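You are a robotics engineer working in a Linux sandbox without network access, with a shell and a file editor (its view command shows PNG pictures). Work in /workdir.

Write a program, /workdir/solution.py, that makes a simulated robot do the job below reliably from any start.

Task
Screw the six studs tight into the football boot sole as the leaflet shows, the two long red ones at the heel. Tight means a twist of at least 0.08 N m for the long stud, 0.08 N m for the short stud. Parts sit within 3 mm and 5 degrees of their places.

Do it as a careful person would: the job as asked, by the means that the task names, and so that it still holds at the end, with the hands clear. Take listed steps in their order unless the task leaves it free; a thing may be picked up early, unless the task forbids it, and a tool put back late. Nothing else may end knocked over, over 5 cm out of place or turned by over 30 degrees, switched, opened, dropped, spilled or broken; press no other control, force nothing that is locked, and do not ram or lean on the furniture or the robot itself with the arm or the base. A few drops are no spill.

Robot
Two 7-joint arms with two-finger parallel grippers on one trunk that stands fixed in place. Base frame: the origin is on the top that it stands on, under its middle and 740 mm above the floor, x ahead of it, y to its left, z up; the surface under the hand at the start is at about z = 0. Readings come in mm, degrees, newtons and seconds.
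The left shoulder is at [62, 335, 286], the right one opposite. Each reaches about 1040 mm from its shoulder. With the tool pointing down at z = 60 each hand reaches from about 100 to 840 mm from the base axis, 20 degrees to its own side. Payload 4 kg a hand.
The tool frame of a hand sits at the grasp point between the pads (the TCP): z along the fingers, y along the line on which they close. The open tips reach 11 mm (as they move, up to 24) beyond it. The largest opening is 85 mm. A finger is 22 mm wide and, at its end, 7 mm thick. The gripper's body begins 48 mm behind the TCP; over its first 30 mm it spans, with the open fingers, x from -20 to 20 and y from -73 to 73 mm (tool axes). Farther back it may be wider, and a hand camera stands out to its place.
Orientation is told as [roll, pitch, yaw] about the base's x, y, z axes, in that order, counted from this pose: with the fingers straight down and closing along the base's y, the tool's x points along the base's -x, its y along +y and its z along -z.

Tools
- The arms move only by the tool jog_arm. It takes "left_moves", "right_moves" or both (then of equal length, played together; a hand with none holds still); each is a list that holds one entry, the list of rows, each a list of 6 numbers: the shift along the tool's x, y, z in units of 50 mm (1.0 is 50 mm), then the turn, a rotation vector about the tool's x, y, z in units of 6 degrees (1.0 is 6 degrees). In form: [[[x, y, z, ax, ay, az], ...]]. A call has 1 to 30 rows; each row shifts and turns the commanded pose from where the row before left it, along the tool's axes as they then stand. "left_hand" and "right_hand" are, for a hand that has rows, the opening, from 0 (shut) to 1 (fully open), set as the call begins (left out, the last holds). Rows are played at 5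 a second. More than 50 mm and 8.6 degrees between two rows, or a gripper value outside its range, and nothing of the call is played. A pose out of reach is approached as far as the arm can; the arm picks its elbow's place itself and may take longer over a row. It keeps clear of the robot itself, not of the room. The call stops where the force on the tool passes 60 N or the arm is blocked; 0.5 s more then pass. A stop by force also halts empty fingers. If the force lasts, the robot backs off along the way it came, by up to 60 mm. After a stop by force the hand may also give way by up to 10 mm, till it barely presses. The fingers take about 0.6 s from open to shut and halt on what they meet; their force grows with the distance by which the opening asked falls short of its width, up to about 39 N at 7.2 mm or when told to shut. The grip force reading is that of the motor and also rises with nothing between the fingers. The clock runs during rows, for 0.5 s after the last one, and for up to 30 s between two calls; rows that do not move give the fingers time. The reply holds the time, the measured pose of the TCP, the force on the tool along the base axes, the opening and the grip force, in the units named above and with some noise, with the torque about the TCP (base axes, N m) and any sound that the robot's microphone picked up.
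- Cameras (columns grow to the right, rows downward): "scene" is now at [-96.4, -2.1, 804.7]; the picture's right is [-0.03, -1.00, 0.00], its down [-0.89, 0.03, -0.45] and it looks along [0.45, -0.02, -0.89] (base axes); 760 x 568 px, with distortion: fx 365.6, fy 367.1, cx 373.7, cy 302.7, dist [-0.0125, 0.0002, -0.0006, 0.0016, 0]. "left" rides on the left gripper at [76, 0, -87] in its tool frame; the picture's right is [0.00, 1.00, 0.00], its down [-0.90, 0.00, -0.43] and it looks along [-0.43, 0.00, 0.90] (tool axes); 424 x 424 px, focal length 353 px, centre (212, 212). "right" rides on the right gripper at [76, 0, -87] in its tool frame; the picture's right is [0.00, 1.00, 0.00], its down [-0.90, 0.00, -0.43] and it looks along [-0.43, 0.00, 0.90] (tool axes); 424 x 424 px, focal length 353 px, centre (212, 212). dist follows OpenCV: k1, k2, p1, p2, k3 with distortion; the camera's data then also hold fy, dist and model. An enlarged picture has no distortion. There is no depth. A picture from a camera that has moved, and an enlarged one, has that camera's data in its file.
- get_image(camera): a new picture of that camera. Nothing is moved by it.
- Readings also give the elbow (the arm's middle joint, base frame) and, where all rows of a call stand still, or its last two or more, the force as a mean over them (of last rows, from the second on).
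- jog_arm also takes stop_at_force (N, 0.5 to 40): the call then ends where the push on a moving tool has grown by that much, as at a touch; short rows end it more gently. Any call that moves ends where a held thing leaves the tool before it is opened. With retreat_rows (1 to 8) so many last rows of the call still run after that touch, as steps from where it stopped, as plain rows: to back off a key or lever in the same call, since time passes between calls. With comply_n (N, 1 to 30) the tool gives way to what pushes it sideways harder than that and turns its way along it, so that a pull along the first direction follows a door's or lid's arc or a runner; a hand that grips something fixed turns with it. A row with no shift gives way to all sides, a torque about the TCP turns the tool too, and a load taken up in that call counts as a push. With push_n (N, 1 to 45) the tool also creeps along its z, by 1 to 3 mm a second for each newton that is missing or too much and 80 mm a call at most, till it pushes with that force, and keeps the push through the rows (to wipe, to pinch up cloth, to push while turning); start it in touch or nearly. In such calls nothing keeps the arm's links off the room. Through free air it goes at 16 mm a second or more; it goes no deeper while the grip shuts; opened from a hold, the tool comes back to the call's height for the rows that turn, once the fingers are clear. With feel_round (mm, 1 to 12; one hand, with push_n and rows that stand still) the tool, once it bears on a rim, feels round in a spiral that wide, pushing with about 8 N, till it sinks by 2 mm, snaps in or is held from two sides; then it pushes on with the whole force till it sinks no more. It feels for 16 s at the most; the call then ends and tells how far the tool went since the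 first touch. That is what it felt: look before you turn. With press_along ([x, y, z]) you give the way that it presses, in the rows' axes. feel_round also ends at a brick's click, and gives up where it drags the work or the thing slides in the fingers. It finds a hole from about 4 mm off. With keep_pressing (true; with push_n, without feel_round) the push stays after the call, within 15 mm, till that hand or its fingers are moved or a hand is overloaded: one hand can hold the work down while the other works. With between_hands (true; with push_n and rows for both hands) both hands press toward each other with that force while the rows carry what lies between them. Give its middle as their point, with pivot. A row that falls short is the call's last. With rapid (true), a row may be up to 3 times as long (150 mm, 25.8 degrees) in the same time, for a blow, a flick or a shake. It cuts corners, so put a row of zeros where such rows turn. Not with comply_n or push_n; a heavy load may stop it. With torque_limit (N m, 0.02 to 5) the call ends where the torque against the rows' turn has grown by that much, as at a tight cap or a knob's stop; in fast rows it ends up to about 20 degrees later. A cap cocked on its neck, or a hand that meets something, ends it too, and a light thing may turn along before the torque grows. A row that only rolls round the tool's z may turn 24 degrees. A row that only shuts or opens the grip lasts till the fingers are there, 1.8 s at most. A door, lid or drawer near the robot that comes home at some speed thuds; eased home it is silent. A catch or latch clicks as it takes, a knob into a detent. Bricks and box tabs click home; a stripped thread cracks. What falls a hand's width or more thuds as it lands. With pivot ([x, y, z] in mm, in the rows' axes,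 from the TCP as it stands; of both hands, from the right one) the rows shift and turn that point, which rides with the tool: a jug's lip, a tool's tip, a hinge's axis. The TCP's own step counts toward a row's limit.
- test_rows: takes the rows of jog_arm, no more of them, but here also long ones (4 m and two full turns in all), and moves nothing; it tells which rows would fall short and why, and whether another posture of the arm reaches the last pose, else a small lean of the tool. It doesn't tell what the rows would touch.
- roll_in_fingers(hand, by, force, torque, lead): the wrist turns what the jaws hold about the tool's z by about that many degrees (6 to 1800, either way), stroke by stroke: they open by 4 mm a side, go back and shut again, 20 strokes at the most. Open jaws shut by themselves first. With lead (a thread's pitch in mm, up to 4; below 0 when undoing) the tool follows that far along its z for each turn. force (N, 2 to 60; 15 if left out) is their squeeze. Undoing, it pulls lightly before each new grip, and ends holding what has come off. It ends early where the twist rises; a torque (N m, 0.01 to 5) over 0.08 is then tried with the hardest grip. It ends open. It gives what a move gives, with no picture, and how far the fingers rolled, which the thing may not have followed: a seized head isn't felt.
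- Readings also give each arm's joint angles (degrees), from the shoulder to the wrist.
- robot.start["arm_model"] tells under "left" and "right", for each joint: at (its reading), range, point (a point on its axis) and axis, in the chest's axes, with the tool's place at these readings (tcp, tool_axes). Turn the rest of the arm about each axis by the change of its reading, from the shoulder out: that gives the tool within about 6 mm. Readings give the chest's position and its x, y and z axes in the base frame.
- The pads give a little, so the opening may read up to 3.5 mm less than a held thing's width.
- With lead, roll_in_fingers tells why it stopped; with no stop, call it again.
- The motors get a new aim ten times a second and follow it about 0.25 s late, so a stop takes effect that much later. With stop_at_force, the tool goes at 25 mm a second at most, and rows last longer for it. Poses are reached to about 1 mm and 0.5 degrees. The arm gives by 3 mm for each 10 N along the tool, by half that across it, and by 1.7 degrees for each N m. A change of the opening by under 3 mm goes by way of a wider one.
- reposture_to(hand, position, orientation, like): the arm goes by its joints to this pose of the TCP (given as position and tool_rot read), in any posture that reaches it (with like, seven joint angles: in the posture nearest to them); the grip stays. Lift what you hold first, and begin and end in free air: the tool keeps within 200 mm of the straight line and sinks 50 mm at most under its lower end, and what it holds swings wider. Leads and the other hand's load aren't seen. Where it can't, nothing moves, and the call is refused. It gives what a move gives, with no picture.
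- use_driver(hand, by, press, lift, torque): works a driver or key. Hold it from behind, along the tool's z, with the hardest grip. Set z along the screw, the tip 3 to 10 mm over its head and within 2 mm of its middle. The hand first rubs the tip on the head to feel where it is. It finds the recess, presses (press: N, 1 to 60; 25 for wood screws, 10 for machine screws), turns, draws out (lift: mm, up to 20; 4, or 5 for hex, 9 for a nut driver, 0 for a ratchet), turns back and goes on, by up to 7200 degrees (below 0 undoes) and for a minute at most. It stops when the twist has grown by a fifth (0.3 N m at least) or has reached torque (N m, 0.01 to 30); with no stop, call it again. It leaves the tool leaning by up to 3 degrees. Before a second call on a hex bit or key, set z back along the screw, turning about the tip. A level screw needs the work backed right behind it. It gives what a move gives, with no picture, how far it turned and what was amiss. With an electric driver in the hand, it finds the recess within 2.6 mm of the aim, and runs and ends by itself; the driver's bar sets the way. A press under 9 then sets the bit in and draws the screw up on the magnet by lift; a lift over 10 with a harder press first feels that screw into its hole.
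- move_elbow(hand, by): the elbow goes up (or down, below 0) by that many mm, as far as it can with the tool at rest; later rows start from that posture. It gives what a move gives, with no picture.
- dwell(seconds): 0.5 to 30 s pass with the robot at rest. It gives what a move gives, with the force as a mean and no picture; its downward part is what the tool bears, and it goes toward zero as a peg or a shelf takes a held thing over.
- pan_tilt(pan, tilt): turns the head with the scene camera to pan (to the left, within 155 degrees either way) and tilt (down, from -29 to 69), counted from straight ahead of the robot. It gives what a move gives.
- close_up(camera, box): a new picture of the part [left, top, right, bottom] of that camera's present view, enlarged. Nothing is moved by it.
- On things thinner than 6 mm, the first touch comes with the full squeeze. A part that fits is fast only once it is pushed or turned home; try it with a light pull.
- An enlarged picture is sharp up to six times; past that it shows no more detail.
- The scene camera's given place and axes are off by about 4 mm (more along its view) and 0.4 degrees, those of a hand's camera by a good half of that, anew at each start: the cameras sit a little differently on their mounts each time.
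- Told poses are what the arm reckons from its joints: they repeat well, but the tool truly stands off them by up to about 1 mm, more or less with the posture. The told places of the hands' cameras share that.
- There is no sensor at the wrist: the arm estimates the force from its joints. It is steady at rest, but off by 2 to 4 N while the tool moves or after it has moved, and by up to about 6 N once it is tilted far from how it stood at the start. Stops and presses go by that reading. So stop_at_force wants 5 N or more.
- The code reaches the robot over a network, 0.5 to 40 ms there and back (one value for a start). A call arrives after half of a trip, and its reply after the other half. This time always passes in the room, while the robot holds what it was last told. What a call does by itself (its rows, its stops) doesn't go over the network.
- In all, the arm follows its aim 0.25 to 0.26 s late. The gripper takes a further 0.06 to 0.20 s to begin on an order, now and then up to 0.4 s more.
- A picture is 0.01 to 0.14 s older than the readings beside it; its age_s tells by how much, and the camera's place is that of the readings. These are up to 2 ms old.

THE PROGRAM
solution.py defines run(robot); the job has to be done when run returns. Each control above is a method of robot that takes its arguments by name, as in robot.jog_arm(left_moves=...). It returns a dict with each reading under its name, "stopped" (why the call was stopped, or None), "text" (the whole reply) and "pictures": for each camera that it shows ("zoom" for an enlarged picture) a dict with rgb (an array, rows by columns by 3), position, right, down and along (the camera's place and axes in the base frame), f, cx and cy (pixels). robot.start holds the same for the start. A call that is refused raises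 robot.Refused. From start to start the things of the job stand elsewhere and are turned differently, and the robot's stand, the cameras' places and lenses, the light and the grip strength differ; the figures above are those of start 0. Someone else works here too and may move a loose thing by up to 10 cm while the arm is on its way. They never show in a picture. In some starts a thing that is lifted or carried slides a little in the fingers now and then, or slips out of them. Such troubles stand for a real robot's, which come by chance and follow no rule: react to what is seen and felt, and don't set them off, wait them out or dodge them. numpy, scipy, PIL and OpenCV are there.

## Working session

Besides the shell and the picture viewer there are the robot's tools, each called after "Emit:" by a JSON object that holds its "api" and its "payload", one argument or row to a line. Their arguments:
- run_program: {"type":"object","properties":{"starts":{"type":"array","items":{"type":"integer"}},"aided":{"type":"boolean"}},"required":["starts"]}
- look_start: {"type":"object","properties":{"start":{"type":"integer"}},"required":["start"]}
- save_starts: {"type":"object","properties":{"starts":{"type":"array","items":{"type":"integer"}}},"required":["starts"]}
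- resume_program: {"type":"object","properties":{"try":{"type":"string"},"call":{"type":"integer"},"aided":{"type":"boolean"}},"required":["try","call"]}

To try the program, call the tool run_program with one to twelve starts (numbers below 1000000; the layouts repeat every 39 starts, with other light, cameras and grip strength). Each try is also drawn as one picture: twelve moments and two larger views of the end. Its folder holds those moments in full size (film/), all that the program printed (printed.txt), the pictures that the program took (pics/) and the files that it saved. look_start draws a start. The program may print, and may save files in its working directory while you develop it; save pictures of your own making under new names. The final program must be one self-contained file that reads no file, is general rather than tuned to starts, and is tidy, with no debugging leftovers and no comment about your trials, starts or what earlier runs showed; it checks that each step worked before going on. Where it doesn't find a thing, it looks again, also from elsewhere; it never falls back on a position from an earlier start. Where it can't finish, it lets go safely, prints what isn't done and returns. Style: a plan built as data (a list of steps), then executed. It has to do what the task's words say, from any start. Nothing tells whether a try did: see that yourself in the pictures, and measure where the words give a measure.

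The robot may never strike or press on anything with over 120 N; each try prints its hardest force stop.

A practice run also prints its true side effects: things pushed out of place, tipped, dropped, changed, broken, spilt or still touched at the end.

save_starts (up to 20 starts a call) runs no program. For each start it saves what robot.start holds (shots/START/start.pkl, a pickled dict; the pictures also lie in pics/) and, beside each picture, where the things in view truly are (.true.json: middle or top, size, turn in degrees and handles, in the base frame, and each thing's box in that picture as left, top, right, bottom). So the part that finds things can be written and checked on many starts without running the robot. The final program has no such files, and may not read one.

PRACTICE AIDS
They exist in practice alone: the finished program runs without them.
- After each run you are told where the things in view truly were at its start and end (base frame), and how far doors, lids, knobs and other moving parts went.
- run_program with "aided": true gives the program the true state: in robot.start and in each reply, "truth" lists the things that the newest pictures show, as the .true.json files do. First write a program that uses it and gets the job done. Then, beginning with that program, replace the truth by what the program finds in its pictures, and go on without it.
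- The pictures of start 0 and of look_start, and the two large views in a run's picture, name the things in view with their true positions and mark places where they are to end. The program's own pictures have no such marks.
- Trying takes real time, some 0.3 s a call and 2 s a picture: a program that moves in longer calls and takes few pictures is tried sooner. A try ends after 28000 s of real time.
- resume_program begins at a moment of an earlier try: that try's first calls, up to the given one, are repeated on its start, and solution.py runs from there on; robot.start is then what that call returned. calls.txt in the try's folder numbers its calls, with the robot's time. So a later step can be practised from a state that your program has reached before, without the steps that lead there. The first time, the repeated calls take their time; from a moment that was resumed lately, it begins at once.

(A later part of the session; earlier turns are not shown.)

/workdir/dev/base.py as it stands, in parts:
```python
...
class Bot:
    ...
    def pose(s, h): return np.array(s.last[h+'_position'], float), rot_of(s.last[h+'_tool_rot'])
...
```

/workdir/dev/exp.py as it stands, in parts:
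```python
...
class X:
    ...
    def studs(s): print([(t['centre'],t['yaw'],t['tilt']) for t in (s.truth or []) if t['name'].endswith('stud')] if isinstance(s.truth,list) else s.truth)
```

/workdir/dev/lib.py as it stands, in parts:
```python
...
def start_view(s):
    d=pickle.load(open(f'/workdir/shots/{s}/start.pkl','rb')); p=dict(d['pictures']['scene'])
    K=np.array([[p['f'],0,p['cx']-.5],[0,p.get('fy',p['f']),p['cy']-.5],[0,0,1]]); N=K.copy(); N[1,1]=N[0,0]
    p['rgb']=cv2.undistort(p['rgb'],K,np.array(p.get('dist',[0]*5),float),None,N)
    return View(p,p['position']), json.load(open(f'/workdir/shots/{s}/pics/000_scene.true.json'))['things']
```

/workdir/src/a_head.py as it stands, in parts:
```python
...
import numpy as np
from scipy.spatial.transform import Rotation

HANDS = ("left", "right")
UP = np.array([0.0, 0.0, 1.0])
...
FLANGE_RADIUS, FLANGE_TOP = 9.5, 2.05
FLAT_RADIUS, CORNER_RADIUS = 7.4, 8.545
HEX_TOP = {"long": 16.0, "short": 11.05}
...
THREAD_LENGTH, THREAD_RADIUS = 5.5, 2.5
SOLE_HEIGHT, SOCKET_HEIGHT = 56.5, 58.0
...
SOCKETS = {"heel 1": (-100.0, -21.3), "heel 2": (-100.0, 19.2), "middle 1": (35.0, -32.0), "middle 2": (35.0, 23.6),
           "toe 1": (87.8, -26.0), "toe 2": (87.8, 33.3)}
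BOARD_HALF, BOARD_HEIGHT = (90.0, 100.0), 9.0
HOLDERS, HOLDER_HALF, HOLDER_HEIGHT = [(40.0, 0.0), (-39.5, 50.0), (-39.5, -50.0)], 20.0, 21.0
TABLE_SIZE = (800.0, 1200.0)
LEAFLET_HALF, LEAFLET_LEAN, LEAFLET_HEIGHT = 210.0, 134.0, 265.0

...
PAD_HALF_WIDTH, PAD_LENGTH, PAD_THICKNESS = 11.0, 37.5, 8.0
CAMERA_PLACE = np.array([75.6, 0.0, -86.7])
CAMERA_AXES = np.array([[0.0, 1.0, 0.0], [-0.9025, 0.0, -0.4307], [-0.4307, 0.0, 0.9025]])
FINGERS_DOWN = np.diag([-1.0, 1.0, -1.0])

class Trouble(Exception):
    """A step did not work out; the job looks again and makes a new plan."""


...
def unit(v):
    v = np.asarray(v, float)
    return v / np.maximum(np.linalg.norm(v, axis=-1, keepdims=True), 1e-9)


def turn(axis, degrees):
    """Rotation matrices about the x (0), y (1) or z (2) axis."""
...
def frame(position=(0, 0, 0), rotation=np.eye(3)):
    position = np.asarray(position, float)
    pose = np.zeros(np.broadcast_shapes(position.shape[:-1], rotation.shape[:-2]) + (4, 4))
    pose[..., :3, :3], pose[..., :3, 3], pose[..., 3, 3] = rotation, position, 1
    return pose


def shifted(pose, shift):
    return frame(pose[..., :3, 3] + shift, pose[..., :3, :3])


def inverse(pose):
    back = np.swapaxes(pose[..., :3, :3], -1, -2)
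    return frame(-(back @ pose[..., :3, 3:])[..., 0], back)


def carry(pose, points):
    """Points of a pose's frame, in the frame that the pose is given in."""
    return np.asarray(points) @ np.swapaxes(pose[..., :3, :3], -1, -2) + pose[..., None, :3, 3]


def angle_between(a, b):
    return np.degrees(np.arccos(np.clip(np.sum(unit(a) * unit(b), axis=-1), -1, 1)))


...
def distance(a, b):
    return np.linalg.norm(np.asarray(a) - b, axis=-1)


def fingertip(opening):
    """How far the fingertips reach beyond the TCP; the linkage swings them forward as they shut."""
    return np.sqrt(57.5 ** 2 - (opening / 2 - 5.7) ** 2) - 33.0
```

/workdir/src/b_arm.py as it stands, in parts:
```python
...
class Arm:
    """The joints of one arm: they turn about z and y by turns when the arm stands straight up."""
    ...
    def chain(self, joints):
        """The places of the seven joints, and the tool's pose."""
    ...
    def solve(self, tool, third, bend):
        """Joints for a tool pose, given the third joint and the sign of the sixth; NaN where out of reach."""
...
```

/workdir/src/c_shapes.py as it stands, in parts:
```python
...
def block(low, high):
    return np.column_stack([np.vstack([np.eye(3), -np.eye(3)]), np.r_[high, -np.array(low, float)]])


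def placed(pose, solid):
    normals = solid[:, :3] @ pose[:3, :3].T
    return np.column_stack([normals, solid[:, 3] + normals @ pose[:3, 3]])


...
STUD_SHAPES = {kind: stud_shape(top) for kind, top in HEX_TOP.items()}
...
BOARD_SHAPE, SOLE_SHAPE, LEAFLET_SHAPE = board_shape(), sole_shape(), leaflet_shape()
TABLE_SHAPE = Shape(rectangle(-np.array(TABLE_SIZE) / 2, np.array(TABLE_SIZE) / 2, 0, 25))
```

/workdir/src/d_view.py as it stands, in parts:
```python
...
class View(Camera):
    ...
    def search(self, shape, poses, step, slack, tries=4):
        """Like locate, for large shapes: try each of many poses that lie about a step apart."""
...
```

```bash
cd /workdir; sed -i 's/LEAFLET_HALF, LEAFLET_LEAN, LEAFLET_HEIGHT = 210.0, 134.0, 265.0/LEAFLET_HALF, LEAFLET_LEAN, LEAFLET_HEIGHT = 210.0, 150.0, 265.0/' src/a_head.py
python3 - <<'E'
p='/workdir/src/a_head.py'; s=open(p).read()
s=s.replace('''

class Trouble''','''
# The way of working.
PARKED = np.array([0.0, -15.0, 0.0, 45.0, 0.0, 90.0, 0.0])
WORK_OPENING = 26.0      # clears the flange by 3.5 mm a side
HOVER = 28.0             # the hand takes its last look from this far above its goal
TRAVEL_HEIGHT = 85.0     # on its way the hand stays above everything that lies on the table
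CATCH_TURN = 35.0        # enough for the thread to take hold before the fingers open
ROLL_STROKE = 125.0      # how far the wrist swings in roll_in_fingers


class Trouble''')
s=s.replace('''def shifted(''','''def flat_poses(xs, ys, yaws=(0,), z=0.0):
    """Level poses for all combinations of the values."""
    x, y, yaw = (grid.ravel() for grid in np.meshgrid(xs, ys, yaws))
    return frame(np.column_stack([x, y, np.full(len(x), z)]), turn(2, yaw))


def shifted(''')
s=s.replace('''def inverse(''','''def swung(pose, pivot, rotation):
    """The pose after a rotation about a point."""
    return frame(pivot, rotation) @ shifted(pose, -pivot)


def onto(a, b):
    """The shortest rotation that takes direction a to direction b."""
    return Rotation.from_rotvec(unit(np.cross(a, b)) * angle_between(a, b), degrees=True).as_matrix()


def inverse(''')
s=s.replace("from scipy.spatial.transform import Rotation","from scipy.sparse.csgraph import dijkstra\nfrom scipy.spatial.transform import Rotation")
open(p,'w').write(s)
E
cat > src/e_room.py <<'E'
# ---------------------------------------------------------------- what stands where

class Box:
    """A box with a rounded skin; every obstacle is made of these."""

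    def __init__(self, pose, low, high, skin=0.0):
        self.pose, self.half, self.skin = pose @ frame(np.add(low, high) / 2), np.subtract(high, low) / 2, skin

    def gap(self, columns):
        back, half = inverse(self.pose).astype(np.float32), self.half[:, None].astype(np.float32)
        beyond = np.abs(back[:3, :3] @ columns + back[:3, 3:]) - half
        return np.sqrt(np.square(beyond.clip(0)).sum(0)) + np.minimum(beyond.max(0), 0) - self.skin

    def solid(self):
        return placed(self.pose, block(-self.half - self.skin, self.half + self.skin))


def rod(start, end, radius):
    return Box(frame(start, onto(UP, end - start)), (0, 0, 0), (0, 0, distance(start, end)), radius)


def gaps(points, boxes, limit):
    """Each point's way to the nearest box, up to the limit."""
    columns = np.ascontiguousarray(points.reshape(-1, 3).T, np.float32)
    nearest = np.full(columns.shape[1], limit, np.float32)
    if len(nearest):
        low, high = columns.min(1), columns.max(1)
        for box in boxes:
            if box.gap((low + high)[:, None] / 2)[0] < distance(low, high) / 2 + limit:
                np.minimum(nearest, box.gap(columns), out=nearest)
    return nearest.reshape(points.shape[:-1])


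@dataclass(eq=False)
class Stud:
    """A loose stud. Until it has been measured from close by, only its rough place is known."""
    kind: str
    pose: np.ndarray
    measured: bool = False

    @property
    def middle(self):
        return self.pose[:3, 3] + self.pose[:3, 2] * (HEX_TOP[self.kind] / 2 - 1)

    def box(self):
        return Box(self.pose, (0, 0, 1), (0, 0, HEX_TOP[self.kind] - 4.5), FLANGE_RADIUS + (1 if self.measured else 8))


@dataclass
class Room:
    """The table (by its corner between the two walls) and the things on it."""
    corner: np.ndarray = None
    leaflet: np.ndarray = None
    sole: np.ndarray = None
    boards: list = field(default_factory=list)
    studs: list = field(default_factory=list)
    seated: dict = field(default_factory=dict)

    def socket(self, name):
        return carry(self.sole, [[*SOCKETS[name], SOCKET_HEIGHT]])[0]

    def holders(self):
        return [board @ frame([x, y, 0]) for board in self.boards for x, y in HOLDERS]

    def inside_table(self, points):
        """The way from points to the table's nearest edge."""
        from_corner = self.corner[:2] - points[..., :2]
        return np.minimum(from_corner, TABLE_SIZE - from_corner).min(-1)

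    def furniture(self):
        """The walls, the shelf past the table's right end, the leaflet and the mast of the robot's head."""
        corner, far = frame(self.corner), 3000
        face = self.leaflet @ frame(rotation=turn(1, np.degrees(np.arctan2(LEAFLET_LEAN, LEAFLET_HEIGHT))))
        return [Box(corner, (0, -far, -far), (far, far, far), 10), Box(corner, (-far, 0, -far), (far, far, far), 10),
                Box(corner, (-500, -far, -far), (far, -TABLE_SIZE[1], far), 5),
                Box(face, (0, -LEAFLET_HALF, 0), (15, LEAFLET_HALF, np.hypot(LEAFLET_LEAN, LEAFLET_HEIGHT)), 12),
                Box(self.leaflet, (40, -LEAFLET_HALF, 0), (200, LEAFLET_HALF, 70), 12),
                Box(frame(), (-130, -25, 0), (60, 25, 280), 20), Box(frame(), (-150, -25, 0), (-10, 25, 850), 20)]

    def sole_boxes(self):
        spans = [(-120, 120, -55, 55, 10), (-136, 136, -25, 30, SOLE_HEIGHT), (-128, 122, -36, 35, SOLE_HEIGHT),
                 (10, 108, -50, 50, SOLE_HEIGHT)]
        return [Box(self.sole, (x0, y0, 0), (x1, y1, top)) for x0, x1, y0, y1, top in spans if self.sole is not None]

    def supports(self):
        """What a stud can rest on."""
        half = HOLDER_HALF
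        return ([Box(frame(), (-3000, -3000, -500), (3000, 3000, 0))] + self.sole_boxes()
                + [Box(board, (-BOARD_HALF[0], -BOARD_HALF[1], 0), (*BOARD_HALF, BOARD_HEIGHT)) for board in self.boards]
                + [Box(holder, (-half, -half, 0), (half, half, HOLDER_HEIGHT)) for holder in self.holders()])

    def obstacles(self, but=None):
        """Everything but the given loose stud, or the stud in the given socket."""
        seated = [Stud(kind, frame(self.socket(name)), True) for name, kind in self.seated.items() if name != but]
        return self.furniture() + self.supports() + [stud.box() for stud in self.studs + seated if stud is not but]


E
cat > src/f_plan.py <<'E'
# ---------------------------------------------------------------- the hand's form and its grasps

def mirrored(rows):
    return np.unique([(x, side * y, *rest) for x, y, *rest in rows for side in (-1, 1)], axis=0)


def pad_points():
    """Points on the fingers, from nearly shut on a stud to the work opening."""
    inner, tip = WORK_OPENING / 2, fingertip(2 * FLAT_RADIUS)
    ends = itertools.product(np.linspace(-PAD_HALF_WIDTH, PAD_HALF_WIDTH, 5),
                             (FLAT_RADIUS, inner, inner + 4.2, inner + 8.4), [tip])
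    shafts = [(x, y, tip - back) for back in (9, 18, 28, PAD_LENGTH) for x in (-PAD_HALF_WIDTH, 0, PAD_HALF_WIDTH)
              for y in (FLAT_RADIUS, inner + 7 + back / 5)]
    return mirrored([*ends, *shafts])


def body_balls():
    """Balls (x, y, z, radius) that cover the knuckles, the gripper's body, its cameras and the wrist."""
    knuckles = [(x, y, z, 12) for x in (-8, 8) for z, ys in ((-25, (10, 32)), (-48, (20, 52)), (-70, (20, 55)))
                for y in ys]
    return mirrored(knuckles + [(0, 30, -90, 20), (-44, 12, -92, 13), (-44, 12, -114, 13), (79, 0, -101, 25),
                                (50, 0, -115, 20), (65, 0, -151, 20), (65, 30, -151, 20), (0, 0, -112, 40),
                                (0, 0, -145, 44), (0, 0, -190, 47), (0, 0, -240, 52), (0, 0, -305, 58)])


PAD_POINTS, BODY_BALLS = pad_points(), body_balls()


def pad_depth(grasps, points):
    """How far inside the pads' outline points of a stud lie."""
    local = carry(inverse(grasps), points)
    return np.minimum(PAD_HALF_WIDTH - np.abs(local[..., 0]), fingertip(2 * FLAT_RADIUS) - local[..., 2])


def hex_grasps(top, radius, slant):
    """Grasps that close along y on the hexagon and keep off the flange, with their costs."""
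    rotation, tip = FINGERS_DOWN @ turn(1, slant), fingertip(2 * FLAT_RADIUS)
    chord = np.sqrt(FLANGE_RADIUS ** 2 - radius ** 2)
    flange = [(x * share, 0, z) for x in np.linspace(-chord, chord, 9) for share, z in ((1, 1.4), (0.6, FLANGE_TOP))]
    face = list(itertools.product((-1.5, 0, 1.5), [0], np.linspace(FLANGE_TOP, top, 18)))
    for aside in np.arange(-15, 15.1, 1.5):
        ends = np.array([(aside, 0, z) for z in np.arange(28, -8, -0.25)])
        grasps = frame(ends - tip * rotation[:, 2], rotation)
        clear = np.minimum.accumulate(-pad_depth(grasps, flange).max(1))
        for wanted in (1.2, 3.0, 4.8):
            grasp = grasps[max(np.sum(clear >= wanted) - 1, 0)]
            hold = (top - FLANGE_TOP) * np.mean(pad_depth(grasp, face) > 0)
            overhang = max(0.0, -carry(grasp, PAD_POINTS)[:, 2].min())
            if hold >= 2.9 and overhang < 4.5:
                yield grasp, 6 / hold + 0.15 * overhang + 0.02 * abs(aside) + 0.5 * (radius > FLAT_RADIUS)


def rim_grasps(slant):
    """Grasps on the flange's rim; they serve only to lay a stud down anew."""
    rotation, tip = FINGERS_DOWN @ turn(1, slant), fingertip(2 * FLAT_RADIUS)
    for aside, depth in itertools.product((-7, 0, 7), (3, 6)):
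        yield frame(0.6 * UP - rotation @ [aside, 0, tip - depth], rotation), 2 + 3 / depth + 0.03 * abs(aside)


def grasp_table(top):
    """The tool's poses in the stud's frame, their costs and their families, which differ in the approach."""
    rows = []
    for slant in range(-170, 181, 10):
        choices = [(range(0, 360, 60), hex_grasps(top, FLAT_RADIUS, slant)),
                   (range(30, 360, 60), hex_grasps(top, CORNER_RADIUS, slant)), (range(0, 360, 30), rim_grasps(slant))]
        for way, (azimuths, grasps) in enumerate(choices):
            rows += [(frame(rotation=turn(2, azimuth)) @ grasp, cost, (way, slant, azimuth))
                     for grasp, cost in grasps for azimuth in azimuths]
    return [np.array(column) for column in zip(*rows)]


GRASPS = {kind: grasp_table(top) for kind, top in HEX_TOP.items()}


def best_of_each(costs, families):
    """The index of the cheapest workable member of each family, cheapest first."""
    order = np.argsort(costs)[:np.isfinite(costs).sum()]
    return order[np.sort(np.unique(families[order], axis=0, return_index=True)[1])] if len(order) else order


def crowding(gap, ease):
    """Nothing with room to spare, one at a touch, and infinite beyond."""
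    return np.where(gap > 0, (1 - np.minimum(gap, ease) / ease) ** 2, np.inf)


# ---------------------------------------------------------------- planning

@dataclass
class Stroke:
    """A hand comes down on a goal: the joints to start from, and the tool's pose at the bottom."""
    cost: float = np.inf
    hand: str = None
    joints: np.ndarray = None
    tool: np.ndarray = None
    goal: np.ndarray = None


def cheapest(strokes):
    return min(strokes, key=lambda stroke: stroke.cost, default=Stroke())


class Planner:
    """Chooses postures, grasps and routes. One arm works while the other one is parked."""

    def __init__(self, arms, room, joints):
        self.arms, self.room, self.joints = arms, room, joints
        self.random = np.random.default_rng(0)

    def arm_boxes(self, hand, joints):
        places, tool = self.arms[hand].chain(joints)
        return [self.column(hand), rod(places[1], places[3], 60), rod(places[3], places[5], 55),
                rod(places[5], tool[:3, 3], 70)]

    def column(self, hand):
        foot = self.arms[hand].foot
        return rod(foot * [1, 1, 0], foot + self.arms[hand].links[0] * UP, 56)

    def hand_gaps(self, hand, tools, boxes):
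        """The room round the fingers, and round the rest of the hand."""
        boxes = boxes + [self.column(hand)]
        body = gaps(carry(tools, BODY_BALLS[:, :3]), boxes, 90) - BODY_BALLS[:, 3]
        return gaps(carry(tools, PAD_POINTS), boxes, 30).min(-1), body.min(-1)

    def arm_gap(self, hand, joints, boxes):
        """The room round the upper arm and forearm, also towards their own hand."""
        places, tool = self.arms[hand].chain(joints)
        upper = np.linspace(places[..., 1, :], places[..., 3, :], 6, axis=-2)
        fore = np.linspace(places[..., 3, :], places[..., 5, :], 5, axis=-2)
        outside = gaps(np.concatenate([upper[..., 2:, :], fore], -2), boxes, 200).min(-1) - 60
        hand_balls = carry(tool, [(0, 0, 0), (0, 0, -70), (55, 0, -105), (45, 0, -150)])
        return np.minimum(outside, distance(upper[..., None, :, :], hand_balls[..., None, :]).min((-1, -2)) - 95)

    def postures(self, hand, paths, boxes):
        """For each path of tool poses, the cost of the best posture that can follow it, and its first joints."""
        arm = self.arms[hand]
        joints = np.stack([arm.solve(paths, third, bend) for third in range(-90, 91, 15) for bend in (1, -1)], 1)
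        slack = arm.slack(joints)
        slack[..., 3] = np.minimum(slack[..., 3], joints[..., 3] - 15) * 2
        with np.errstate(invalid="ignore"):
            workable = (slack > 8).all((2, 3)) & (np.abs(np.diff(joints, axis=2)) < 70).all((2, 3))
        chosen = joints[workable]
        costs = np.full(workable.shape, np.inf)
        costs[workable] = (crowding(slack[workable].min(1) - 8, 25).sum(1) + np.abs(chosen[:, 0, 2]) / 200
                           + 3 * crowding(np.abs(chosen[..., 5]).min(1) - 8, 25)
                           + 2 * crowding(self.arm_gap(hand, chosen, boxes).min(1) - 15, 70)
                           + np.abs(chosen[:, 0] - self.joints(hand)).max(1) / 600)
        return costs.min(1), joints[np.arange(len(paths)), costs.argmin(1), 0]

    def others(self, hand, but=None):
        return self.room.obstacles(but) + self.arm_boxes(HANDS[hand == "left"], PARKED)

    def strokes(self, hand, tools, goals, extra=0.0, swing=0.0, but=None):
        """Rate ways to come down to tool poses, with the goal in sight, and then to swing clockwise about it."""
        boxes, pivots = self.others(hand, but), np.broadcast_to(goals, tools.shape)[:, :3, 3]
        sight = pivots - carry(tools, [CAMERA_PLACE])[:, 0] - HOVER * UP
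        costs = (extra + (angle_between(tools[:, :3, 2], -UP) / 60) ** 2
                 + crowding(62 - angle_between(sight, -UP), 20)
                 + crowding(26 - angle_between(sight, tools[:, :3, :3] @ CAMERA_AXES[2]), 3))
        angles = np.linspace(0, swing, int(np.ceil(swing / 25)) + 1)
        paths = np.stack([tools] + [swung(tools, pivots, turn(2, -angle)) for angle in angles], 1)
        for k in range(1, paths.shape[1]):
            live = np.isfinite(costs)
            pads, body = self.hand_gaps(hand, paths[live, k], boxes)
            costs[live] += (2 * crowding(pads - 0.7, 3) + 2 * crowding(body - 3, 20)) / len(angles)
        live = np.flatnonzero(np.isfinite(costs))
        lowest = np.minimum((carry(tools[live], BODY_BALLS[:, :3])[..., 2] - BODY_BALLS[:, 3]).min(1),
                            carry(tools[live], PAD_POINTS)[..., 2].min(1) - THREAD_LENGTH)
        paths[live, 0, 2, 3] += np.maximum(TRAVEL_HEIGHT + 12 - lowest, HOVER + 15)
        posture_costs, joints = self.postures(hand, paths[live], boxes)
        total = costs[live] + posture_costs + crowding(self.hand_gaps(hand, paths[live, 0], boxes)[1] - 5, 20)
        return {i: Stroke(cost, hand, first, tools[i], np.broadcast_to(goals, tools.shape)[i])
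                for i, cost, first in zip(live, total, joints) if np.isfinite(cost)}

    def viewpoint(self, hand, point, away):
        """A posture from which the hand's camera sees a point over the fingertips."""
        turns = [turn(2, yaw) @ FINGERS_DOWN @ turn(1, pitch) @ turn(0, roll)
                 for yaw in range(0, 360, 20) for pitch in (-15, 0, 15, 30, 45) for roll in (-25, 0, 25)]
        sight = turn(1, -15) @ UP
        tools = frame(point - np.array(turns) @ (CAMERA_PLACE + away * sight), np.array(turns))
        costs, joints = self.postures(hand, tools[:, None], self.others(hand))
        costs += ((angle_between(tools[:, :3, :3] @ sight, -UP) - 15) / 15) ** 2
        costs += crowding(np.minimum(*self.hand_gaps(hand, tools, self.others(hand) + [self.lid()])) - 8, 20)
        eyes = carry(tools, [CAMERA_PLACE])[:, 0]
        tall = self.room.furniture() + self.room.sole_boxes() + [self.column(side) for side in HANDS]
        costs += 3 * crowding(gaps(np.linspace(point + 25 * UP, eyes, 12), tall, 30).min(0), 20).clip(0, 2)
        best = costs.argmin()
        return Stroke(costs[best], hand, joints[best], tools[best])

    def pickups(self, hand, stud):
        """The best stroke for each family of grasps, cheapest first, and the families."""
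        grasps, costs, families = GRASPS[stud.kind]
        tools = stud.pose @ grasps
        live = np.flatnonzero(tools[:, 2, 2] < -0.25)
        room = gaps(carry(tools[live], PAD_POINTS), self.room.obstacles(stud), 4).min(1)
        live = live[best_of_each(costs[live] + 2 * crowding(room - 0.7, 3), families[live])]
        strokes = self.strokes(hand, tools[live], stud.pose, costs[live], but=stud)
        return sorted(((stroke, families[live[i]]) for i, stroke in strokes.items()), key=lambda pair: pair[0].cost)

    def seating(self, hand, held, socket, but=None):
        """The best stroke that sets a stud, held so in the tool's frame, on a socket and starts its thread."""
        goals = frame(self.room.socket(socket) + (THREAD_LENGTH - 1) * UP, turn(2, np.arange(0, 360, 10)))
        return cheapest(self.strokes(hand, goals @ inverse(held), goals, swing=CATCH_TURN, but=but).values())

    def rolling(self, hand, stud, socket):
        """The best stroke that takes a seated stud by its flats and leaves room for the wrist's swing."""
        tools = stud @ frame([0, 0, fingertip(2 * FLAT_RADIUS) + FLANGE_TOP + 1], turn(2, np.arange(0, 360, 60)))
        tools = tools @ frame(rotation=FINGERS_DOWN)
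        return cheapest(self.strokes(hand, tools, stud, swing=ROLL_STROKE, but=socket).values())

    def direct(self, stud, sockets, but=None):
        """The cheapest way to take a stud straight to one of the sockets: its cost, the pickup and the socket."""
        best = np.inf, Stroke(), None
        for hand in HANDS:
            tried = set()
            for pickup, (way, slant, _) in self.pickups(hand, stud):
                if way == 2 or slant in tried or pickup.cost > best[0]:
                    continue
                tried.add(slant)
                for socket in sockets:
                    cost = pickup.cost + self.seating(hand, inverse(pickup.tool) @ stud.pose, socket, stud).cost
                    if cost < best[0]:
                        best = cost, pickup, socket
        return best

    def lid(self):
        return Box(frame(), (-3000, -3000, -500), (3000, 3000, TRAVEL_HEIGHT))

    def route(self, hand, goal, holding):
        """Joint waypoints to the goal. A held stud stays low and over the table if that can be done."""
        arm, start, other = self.arms[hand], self.joints(hand), HANDS[hand == "left"]
        boxes = self.room.furniture() + self.arm_boxes(other, self.joints(other))

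        def clearance(joints):
            tools = arm.chain(joints)[1]
            room = np.minimum(np.minimum(*self.hand_gaps(hand, tools, boxes + [self.lid()])),
                              self.arm_gap(hand, joints, boxes) - 10)
            if holding:
                room = np.minimum(room, np.minimum(self.room.inside_table(tools[:, :3, 3]) - 50, 380 - tools[:, 2, 3]))
            return np.minimum(room, arm.slack(joints).min(1) * 4)

        needed = min(15.0, clearance(np.array([start, goal])).min() - 2)
        middles = start + self.random.choice([0, 0.25, 0.5, 0.75, 1], (3000, 1)) * (goal - start)
        nodes = middles + self.random.normal(size=(3000, 7)) * self.random.uniform(5, 50, (3000, 1))
        nodes = np.vstack([start, goal, nodes[clearance(nodes) > 20][:250]])
        lengths = np.linalg.norm((nodes[:, None] - nodes) * [2, 3, 1.5, 2, 1, 1, 0.7], axis=-1) + 40
        checked = set()
        for _ in range(1500):
            before, path = dijkstra(lengths, indices=1, return_predecessors=True)[1], [0]
            while path[-1] != 1 and before[path[-1]] >= 0:
                path.append(before[path[-1]])
            if path[-1] != 1:
                break
            for a, b in set(zip(path, path[1:])) - checked:
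                steps = np.linspace(nodes[a], nodes[b], int(np.abs(nodes[a] - nodes[b]).max() / 2) + 2)
                if clearance(steps).min() < needed:
                    lengths[a, b] = lengths[b, a] = 0
                    break
                checked.add((a, b))
            else:
                return [leg for a, b in zip(path, path[1:]) for leg in self.legs(arm, nodes[a], nodes[b])]
        if holding:
            return self.route(hand, goal, False)
        raise Trouble(f"the {hand} arm has no free way")

    def legs(self, arm, start, goal):
        """Split a joint move until the tool keeps near the straight line on each leg, as reposture_to wants."""
        way = arm.chain(np.linspace(start, goal, 21))[1][:, :3, 3]
        if (distance(way, np.linspace(way[0], way[-1], 21)).max() < 150
                and way[:, 2].min() > min(way[0, 2], way[-1, 2]) - 35):
            return [goal]
        return self.legs(arm, start, (start + goal) / 2) + self.legs(arm, (start + goal) / 2, goal)


E
cat > dev/world.py <<'E'
exec(open('/workdir/dev/lib.py').read())
def truth_things(s):
    T=json.load(open(f'/workdir/shots/{s}/pics/000_scene.true.json'))['things']
    for h in HANDS:
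        for t in json.load(open(f'/workdir/shots/{s}/pics/000_{h}.true.json'))['things']:
            if not any(t['name']==u['name'] and t['centre']==u['centre'] for u in T): T.append(t)
    return T
def truth_stud(t,rng):
    kind=t['name'].split()[0]; R=turn(2,rng.uniform(0,360))@turn(1,t['tilt'])@turn(2,90) if t['tilt'] else turn(2,t['yaw'])
    P=frame(t['centre'],R)@frame([0,0,-(HEX_TOP[kind]+3-5.5)/2])
    pts=carry(P,np.vstack([STUD_SHAPES[kind].edges[:,:3],[[0,0,-5.5],[0,0,HEX_TOP[kind]+3]]])); z=pts[:,2].min(); lv=np.array([0,9,15.5]); P[2,3]+=lv[np.abs(lv-z).argmin()]-z
    return Stud(kind,P,True)
def truth_world(s):
    v,_=start_view(s); T=truth_things(s); rng=np.random.default_rng(s); room=Room()
    room.corner=v.search(TABLE_SHAPE,flat_poses(np.arange(560,900,10),np.arange(400,860,10)),10,[10,10,.1,.1,.1,1])[1][:3,3]; X,Y,_=room.corner
    room.leaflet=v.search(LEAFLET_SHAPE,flat_poses(np.arange(X-400,X-120,12),np.arange(Y-1000,Y-190,14),np.arange(-15,16,3)),14,[10,10,.1,.1,.1,3])[1]
    for t in T:
        if t['name']=='boot sole': room.sole=frame([*t['centre'][:2],0],turn(2,t['yaw']))
        if 'board' in t['name']: room.boards.append(frame([*t['centre'][:2],0],turn(2,t['yaw']+90)))
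        if t['name'].endswith('stud'): room.studs.append(truth_stud(t,rng))
    d=pickle.load(open(f'/workdir/shots/{s}/start.pkl','rb'))
    arms={h:Arm(d['arm_model'][h],np.array(d['chest position'])) for h in HANDS}; J={h:PARKED for h in HANDS}
    return room,Planner(arms,room,lambda h:J[h]),J,d
E
cat > /tmp/a.py <<'E'
import time; t0=time.time()
exec(open('dev/world.py').read()); print(time.time()-t0,[len(g[0]) for g in GRASPS.values()])
for s in map(int,sys.argv[1:]):
    room,pl,J,d=truth_world(s); t0=time.time()
    print(s,'roll',[[round(pl.rolling(h,frame(room.socket(n)+4.5*UP),n).cost,1) for h in HANDS] for n in SOCKETS])
    for st in room.studs:
        t0=time.time(); out=[]
        for pair in (['heel'] if st.kind=='long' else ['middle','toe']):
            for n in (pair+' 1',pair+' 2'):
                c,pk,_=pl.direct(st,[n]); out.append(f"{c:.1f}"+(f"{pk.hand[0]}{angle_between(-pk.tool[:3,2],st.pose[:3,2]):.0f}" if pk.hand else ''))
        print('   ',st.kind,st.pose[:3,3].round(),round(angle_between(st.pose[:3,2],UP)),*out,'view',[round(pl.viewpoint(h,st.middle,250).cost,1) for h in HANDS],f'{time.time()-t0:.1f}s')
E
/usr/bin/time -v python3 /tmp/a.py 0 1 7 23 2>&1 | grep -v -E '^\s+[A-Z].*: ' ; 
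```

```text
bash: line 500: /usr/bin/time: No such file or directory
```

```bash
cd /workdir; echo "import resource; print(resource.getrusage(0).ru_maxrss/1000,'MB')" >> /tmp/a.py; python3 /tmp/a.py 0 1 7 23
```

```text
1.5698912143707275 [13416, 9864]
0 roll [[np.float64(0.1), np.float64(0.1)], [np.float64(0.2), np.float64(0.1)], [np.float64(0.1), np.float64(0.1)], [np.float64(0.1), np.float64(0.1)], [np.float64(0.1), np.float64(0.1)], [np.float64(0.1), np.float64(0.1)]]
    long [ 356. -440.   19.] 98 4.9r80 5.5r80 view [np.float64(0.1), np.float64(0.1)] 0.3s
    long [250. 368.  14.] 0 1.1r10 1.1r10 view [np.float64(0.4), np.float64(0.1)] 0.7s
    short [185. 207.   6.] 0 1.1r10 1.1r10 1.1r10 1.1r10 view [np.float64(0.5), np.float64(0.2)] 1.3s
    short [ 187. -286.    6.] 0 1.2l10 1.2l10 1.2l10 1.2l10 view [np.float64(0.2), np.float64(0.5)] 0.6s
    short [371. 269.  14.] 0 1.2r0 1.2r0 1.2r0 1.2r0 view [np.float64(0.1), np.float64(0.1)] 0.9s
    short [ 224. -459.   14.] 0 1.6r20 1.6r20 1.6r20 1.6r20 view [np.float64(0.1), np.float64(0.4)] 0.9s
1 roll [[np.float64(0.1), np.float64(0.1)], [np.float64(0.1), np.float64(0.1)], [inf, np.float64(0.1)], [np.float64(0.9), np.float64(0.1)], [inf, np.float64(0.2)], [inf, np.float64(0.2)]]
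    long [ 380. -326.   19.] 98 5.9l80 8.0l70 view [np.float64(0.1), np.float64(0.1)] 0.4s
    long [230. 473.  14.] 0 1.6l20 1.6l20 view [np.float64(0.4), np.float64(0.1)] 0.5s
    short [282. 301.  10.] 102 7.4l80 7.3r80 7.6l80 7.4r80 view [np.float64(0.4), np.float64(0.1)] 0.6s
    short [ 182. -152.    6.] 0 1.4l10 1.2l10 1.5r20 1.4l10 view [np.float64(0.2), np.float64(0.4)] 0.9s
    short [443. 429.   6.] 0 1.4l10 1.2l10 1.6l20 1.4l10 view [np.float64(0.1), np.float64(0.1)] 0.9s
    short [ 165. -319.    6.] 0 1.5l20 1.5l20 1.7l20 1.5l20 view [np.float64(0.2), np.float64(0.5)] 0.5s
7 roll [[np.float64(0.4), np.float64(0.1)], [np.float64(0.7), np.float64(0.1)], [inf, np.float64(0.1)], [inf, np.float64(0.4)], [inf, np.float64(0.2)], [inf, inf]]
    long [222. -95.  14.] 0 0.8l10 0.8l10 view [np.float64(0.1), np.float64(0.1)] 0.7s
    long [220. 562.  14.] 0 0.9l10 0.9l10 view [np.float64(0.1), np.float64(0.1)] 0.4s
    short [164. -25.   6.] 0 1.2r10 1.2r10 1.2r10 1.2r10 view [np.float64(0.1), np.float64(0.2)] 1.0s
    short [249. 508.   6.] 0 1.7l20 2.2l20 1.9l20 3.3r30 view [np.float64(0.2), np.float64(0.1)] 0.7s
    short [  61. -176.    6.] 0 1.8l20 2.2l30 2.0l20 2.7l30 view [np.float64(0.2), np.float64(0.5)] 1.1s
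23 roll [[np.float64(0.2), np.float64(0.1)], [np.float64(0.4), np.float64(0.1)], [inf, np.float64(0.1)], [inf, np.float64(0.2)], [inf, np.float64(0.2)], [inf, np.float64(2.9)]]
    long [ 328. -188.    6.] 0 0.8l10 0.8l10 view [np.float64(0.1), np.float64(0.1)] 0.7s
    long [160. 650.   6.] 0 1.4l10 1.4l10 view [np.float64(0.2), np.float64(2.2)] 0.4s
    short [ 85. 501.   6.] 0 2.3l20 2.6l30 2.6l30 3.0l30 view [np.float64(0.4), np.float64(0.6)] 0.8s
    short [214. -36.   6.] 0 1.2r10 1.2r10 1.2r10 1.2r10 view [np.float64(0.1), np.float64(0.1)] 1.0s
    short [254. 647.  14.] 180 inf inf inf inf view [np.float64(0.2), np.float64(2.4)] 0.2s
    short [ 184. -295.   10.] 102 inf inf inf inf view [np.float64(0.2), np.float64(0.5)] 0.2s
169.444 MB
```

```bash
cd /workdir; python3 - <<'E'
p='/workdir/src/f_plan.py'; s=open(p).read()
s=s.replace('''        room = gaps(carry(tools[live], PAD_POINTS), self.room.obstacles(stud), 4).min(1)
''','''        boxes = self.room.obstacles(stud)
        room = np.concatenate([gaps(carry(tools[batch], PAD_POINTS), boxes, 4).min(1)
                               for batch in np.array_split(live, 8)])
''')
s=s.replace('''        costs = (extra + (angle_between(tools[:, :3, 2], -UP) / 60) ** 2
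''','''        costs = (extra + angle_between(tools[:, :3, 2], -UP) / 45
''')
open(p,'w').write(s)
E
cat > /tmp/a.py <<'E'
exec(open('dev/world.py').read())
for s in range(39):
    room,pl,J,d=truth_world(s); t0=time.time()
    r=[min(pl.rolling(h,frame(room.socket(n)+4.5*UP),n).cost for h in HANDS) for n in SOCKETS]
    if max(r)>1: print(s,'roll',np.round(r,1),[room.socket(n)[:2].round().tolist() for n,c in zip(SOCKETS,r) if c>1])
    for st in room.studs:
        t0=time.time(); out=[]; cs=[]
        for pair in (['heel'] if st.kind=='long' else ['middle','toe']):
            for n in (pair+' 1',pair+' 2'):
                c,pk,_=pl.direct(st,[n]); cs.append(c); out.append(f"{c:.1f}"+(f"{pk.hand[0]}{angle_between(-pk.tool[:3,2],st.pose[:3,2]):.0f}" if pk.hand else ''))
        if max(cs)>4: print('   ',s,st.kind,st.pose[:3,3].round(),round(angle_between(st.pose[:3,2],UP)),*out,'picks',[len(pl.pickups(h,st)) for h in HANDS])
import resource; print(resource.getrusage(0).ru_maxrss/1000,'MB')
E
python3 /tmp/a.py
```

```text
    0 long [ 356. -440.   19.] 98 5.2r80 5.8r80 picks [0, 29]
    1 long [ 380. -326.   19.] 98 6.2l80 8.6l70 picks [10, 18]
    1 short [282. 301.  10.] 102 7.7l80 7.7r80 7.9l80 7.8r80 picks [12, 22]
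    2 long [328. 546.  10.] 98 inf inf picks [10, 2]
    6 short [ 304. -115.   19.] 102 inf inf inf inf picks [22, 14]
    6 short [233. 482.  16.] 51 4.4l50 4.8l50 4.3l50 4.6l50 picks [20, 8]
7 roll [0.1 0.1 0.1 0.4 0.2 inf] [[172.0, 282.0]]
    7 short [249. 508.   6.] 0 2.4l20 2.9l20 2.6l20 4.1r30 picks [62, 8]
    9 long [255. 434.  19.] 98 inf inf picks [13, 7]
    11 long [ 349. -182.   19.] 98 5.7l40 5.3r80 picks [14, 13]
    11 short [295. 284.  10.] 102 inf inf inf inf picks [11, 14]
    11 short [ 255. -204.   19.] 102 inf inf inf inf picks [20, 12]
    12 short [440. 253.  10.] 102 9.9l80 inf 10.2l80 inf picks [26, 14]
    13 long [ 297. -242.   19.] 98 inf inf picks [13, 11]
    14 short [221. 432.  10.] 102 inf 7.9r80 7.8r80 7.6r80 picks [6, 9]
15 roll [0.2 inf 0.1 0.1 0.1 0.1] [[141.0, -46.0]]
    15 short [ 252. -322.   14.] 180 inf inf inf inf picks [59, 45]
    16 short [279. 503.  19.] 102 inf inf inf inf picks [10, 0]
    18 short [143. 364.  10.] 102 inf inf inf inf picks [2, 4]
    20 long [ 434. -236.   10.] 98 4.7r80 5.5r80 picks [23, 31]
    20 short [ 299. -351.   10.] 102 inf inf inf inf picks [6, 11]
21 roll [0.1 1.1 0.1 0.1 0.1 0.1] [[146.0, 56.0]]
    21 long [238. 500.  19.] 99 7.2r70 7.5r70 picks [1, 11]
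    22 short [432. 436.  14.] 180 inf inf inf inf picks [78, 14]
23 roll [0.1 0.1 0.1 0.2 0.2 2.9] [[176.0, 280.0]]
    23 short [254. 647.  14.] 180 inf inf inf inf picks [43, 0]
    23 short [ 184. -295.   10.] 102 inf inf inf inf picks [10, 6]
    24 long [ 326. -250.   19.] 94 7.2r60 7.3r60 picks [18, 24]
    24 short [227. -59.  10.] 102 inf inf inf inf picks [19, 20]
    24 short [ 291. -347.   10.] 102 inf inf inf inf picks [9, 10]
    25 long [ 382. -179.   19.] 98 6.8r70 7.0r70 picks [31, 29]
    26 short [ 95. 427.   6.] 0 4.1l30 4.1l30 4.1l30 4.1l30 picks [44, 0]
    26 short [262. 484.  19.] 102 inf inf inf inf picks [0, 0]
    26 short [ 229. -298.   10.] 102 inf inf inf inf picks [21, 5]
    27 short [ 340. -496.   10.] 102 inf inf inf inf picks [2, 18]
    28 long [ 340. -308.   19.] 98 6.1r80 7.2r70 picks [4, 11]
    29 short [ 107. -267.   10.] 102 inf inf inf inf picks [1, 0]
    30 long [335. 542.  10.] 98 inf inf picks [9, 2]
    31 short [214. 347.  10.] 102 inf inf inf inf picks [6, 18]
    31 short [ 257. -101.   19.] 102 inf inf inf inf picks [27, 19]
    32 short [ 318. -150.   10.] 102 8.7l80 8.3r80 8.6l80 8.7r80 picks [28, 22]
    32 short [ 232. -392.   10.] 102 inf inf inf inf picks [0, 5]
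    33 long [222. 542.  19.] 180 inf inf picks [52, 3]
    33 short [ 437. -117.   10.] 102 9.8r80 9.6r80 8.9r80 8.7r80 picks [26, 24]
    36 long [ 359. -256.   19.] 98 inf inf picks [14, 15]
    36 short [435. 313.  10.] 102 inf inf inf inf picks [10, 0]
    37 short [120. 229.  10.] 102 7.9r90 inf inf inf picks [0, 7]
    37 short [ 304. -401.   15.] 43 4.8r0 4.8r0 4.8r0 4.8r0 picks [5, 5]
    38 long [176. 609.  10.] 98 10.5l80 10.0l80 picks [21, 0]
    38 short [306. 506.  19.] 102 inf inf inf inf picks [15, 4]
169.744 MB
```

```bash
cd /workdir; cat > /tmp/a.py <<'E'
exec(open('dev/world.py').read())
room,pl,J,d=truth_world(0); room.boards=[]; room.studs=[]
for kind,tilt in (('short',102),('long',98)):
    st=truth_stud(dict(name=kind+' stud',tilt=tilt,centre=[430,-200,9],yaw=0),np.random.default_rng(0))
    st.pose=frame(st.pose[:3,3],turn(2,-90)@turn(1,tilt)@turn(2,90)); print(kind,st.pose[:3,3],st.pose[:3,2])
    G,C,F=GRASPS[kind]; T=st.pose@G
    for sl in range(-120,121,10):
        m=(F[:,0]<2)&(F[:,1]==sl)&(T[:,2,2]<-.2)&(np.abs(T[:,2,1])<.7)
        if not m.any(): continue
        pads=carry(T[m],PAD_POINTS)[...,2].min(1); body=(carry(T[m],BODY_BALLS[:,:3])[...,2]-BODY_BALLS[:,3]).min(1); c=C[m]+2*crowding(pads-.7,3); i=c.argmin()
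        if np.isfinite(c[i]):
            g=G[m][i]; top=HEX_TOP[kind]; ax=np.array([(0,0,z) for z in np.linspace(2.05,top,50)])
            se=pl.seating('right',inverse(g),'middle 1').cost
            print(sl,F[m][i],'tilt',angle_between(T[m][i,:3,2],-UP).round(),'cost',C[m][i].round(1),'pads',pads[i].round(1),'body',body[i].round(1),'hold',((pad_depth(g,ax)>0).mean()*(top-2.05)).round(1),'over',carry(g,PAD_POINTS)[:,2].min().round(1),'pick',cheapest(pl.strokes('right',T[m][i:i+1],st.pose).values()).cost,'seat',round(se,1))
E
python3 /tmp/a.py
```

```text
short [ 432.73 -196.83    9.55] [ 0.   -0.98 -0.21]
-110 [   1 -110  270] tilt 8.0 cost 3.0 pads 3.9 body 41.3 hold 2.9 over -3.2 pick 0.30077766702540576 seat inf
-100 [   1 -100  270] tilt 2.0 cost 1.7 pads 4.5 body 42.1 hold 7.2 over -2.1 pick 0.3427325586020378 seat inf
-90 [  1 -90 270] tilt 12.0 cost 1.7 pads 2.8 body 39.8 hold 7.6 over 3.5 pick 0.7541234701727327 seat inf
-80 [  1 -80 270] tilt 22.0 cost 1.9 pads 1.0 body 36.0 hold 5.2 over 3.4 pick 2.3632175925135783 seat inf
-40 [  1 -40 270] tilt 62.0 cost 2.6 pads 3.7 body 16.2 hold 4.5 over -4.3 pick 1.875385469278917 seat inf
-30 [  1 -30 270] tilt 72.0 cost 2.1 pads 2.9 body -5.5 hold 5.8 over -2.7 pick inf seat 1.2
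30 [ 1 30 90] tilt 72.0 cost 2.1 pads 2.9 body -48.0 hold 5.8 over -2.7 pick inf seat 0.9
40 [ 1 40 90] tilt 62.0 cost 2.6 pads 3.7 body -22.5 hold 4.5 over -4.3 pick inf seat 2.0
80 [ 1 80 90] tilt 22.0 cost 1.9 pads 1.0 body 36.0 hold 5.2 over 3.4 pick 2.5335877438029897 seat 2.3
90 [ 1 90 90] tilt 12.0 cost 1.7 pads 2.8 body 39.8 hold 7.6 over 3.5 pick 0.7099570590625588 seat 4.6
100 [  1 100  90] tilt 2.0 cost 1.7 pads 4.5 body 42.1 hold 7.2 over -2.1 pick 0.33884171852317 seat inf
110 [  1 110  90] tilt 8.0 cost 3.0 pads 3.9 body 41.3 hold 2.9 over -3.2 pick 0.3933007362948516 seat inf
long [ 434.36 -194.93    9.58] [ 0.   -0.99 -0.14]
-110 [   1 -110  270] tilt 12.0 cost 1.8 pads 4.5 body 41.5 hold 7.8 over -3.2 pick 0.37120139374853833 seat inf
-100 [   1 -100  270] tilt 2.0 cost 1.2 pads 3.8 body 41.4 hold 10.3 over -0.1 pick 0.297057008411004 seat inf
-90 [  1 -90 270] tilt 8.0 cost 1.0 pads 3.1 body 40.5 hold 12.3 over 3.5 pick 0.5943105670791746 seat inf
-80 [  1 -80 270] tilt 18.0 cost 1.3 pads 2.7 body 38.7 hold 10.3 over 3.4 pick 0.8855671428313814 seat inf
-70 [  1 -70 270] tilt 28.0 cost 2.3 pads 2.6 body 35.7 hold 2.8 over 2.9 pick 1.1368228691215956 seat inf
-60 [  1 -60 270] tilt 38.0 cost 1.9 pads 3.1 body 31.9 hold 5.0 over -1.0 pick 1.1584423826701125 seat inf
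-50 [  1 -50 270] tilt 48.0 cost 1.9 pads 3.3 body 26.7 hold 5.0 over -0.9 pick 1.345889440710246 seat inf
-40 [  1 -40 270] tilt 58.0 cost 1.8 pads 4.0 body 20.7 hold 7.0 over -1.8 pick 1.5765609411036487 seat inf
-30 [  1 -30 270] tilt 68.0 cost 1.4 pads 3.2 body 3.2 hold 8.6 over -0.7 pick 3.822279635953593 seat 1.1
-20 [  1 -20 270] tilt 78.0 cost 1.3 pads 4.2 body -16.9 hold 9.8 over 0.2 pick inf seat 0.6
20 [ 1 20 90] tilt 78.0 cost 1.3 pads 4.2 body -61.2 hold 9.8 over 0.2 pick inf seat 0.6
30 [ 1 30 90] tilt 68.0 cost 1.4 pads 3.2 body -37.9 hold 8.6 over -0.7 pick inf seat 0.9
40 [ 1 40 90] tilt 58.0 cost 1.8 pads 4.0 body -12.2 hold 7.0 over -1.8 pick inf seat 1.1
50 [ 1 50 90] tilt 48.0 cost 1.9 pads 3.3 body 11.8 hold 5.0 over -0.9 pick inf seat 1.4
60 [ 1 60 90] tilt 38.0 cost 1.9 pads 3.1 body 31.9 hold 5.0 over -1.0 pick inf seat 1.6
70 [ 1 70 90] tilt 28.0 cost 2.3 pads 2.6 body 35.7 hold 2.8 over 2.9 pick 1.5200236874124966 seat 1.8
80 [ 1 80 90] tilt 18.0 cost 1.3 pads 2.7 body 38.7 hold 10.3 over 3.4 pick 0.9109596630316272 seat 2.3
90 [ 1 90 90] tilt 8.0 cost 1.0 pads 3.1 body 40.5 hold 12.3 over 3.5 pick 0.5423106032718206 seat 4.7
100 [  1 100  90] tilt 2.0 cost 1.2 pads 3.8 body 41.4 hold 10.3 over -0.1 pick 0.35340073680806905 seat inf
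110 [  1 110  90] tilt 12.0 cost 1.8 pads 4.5 body 41.5 hold 7.8 over -3.2 pick 0.4761204142393657 seat inf
```

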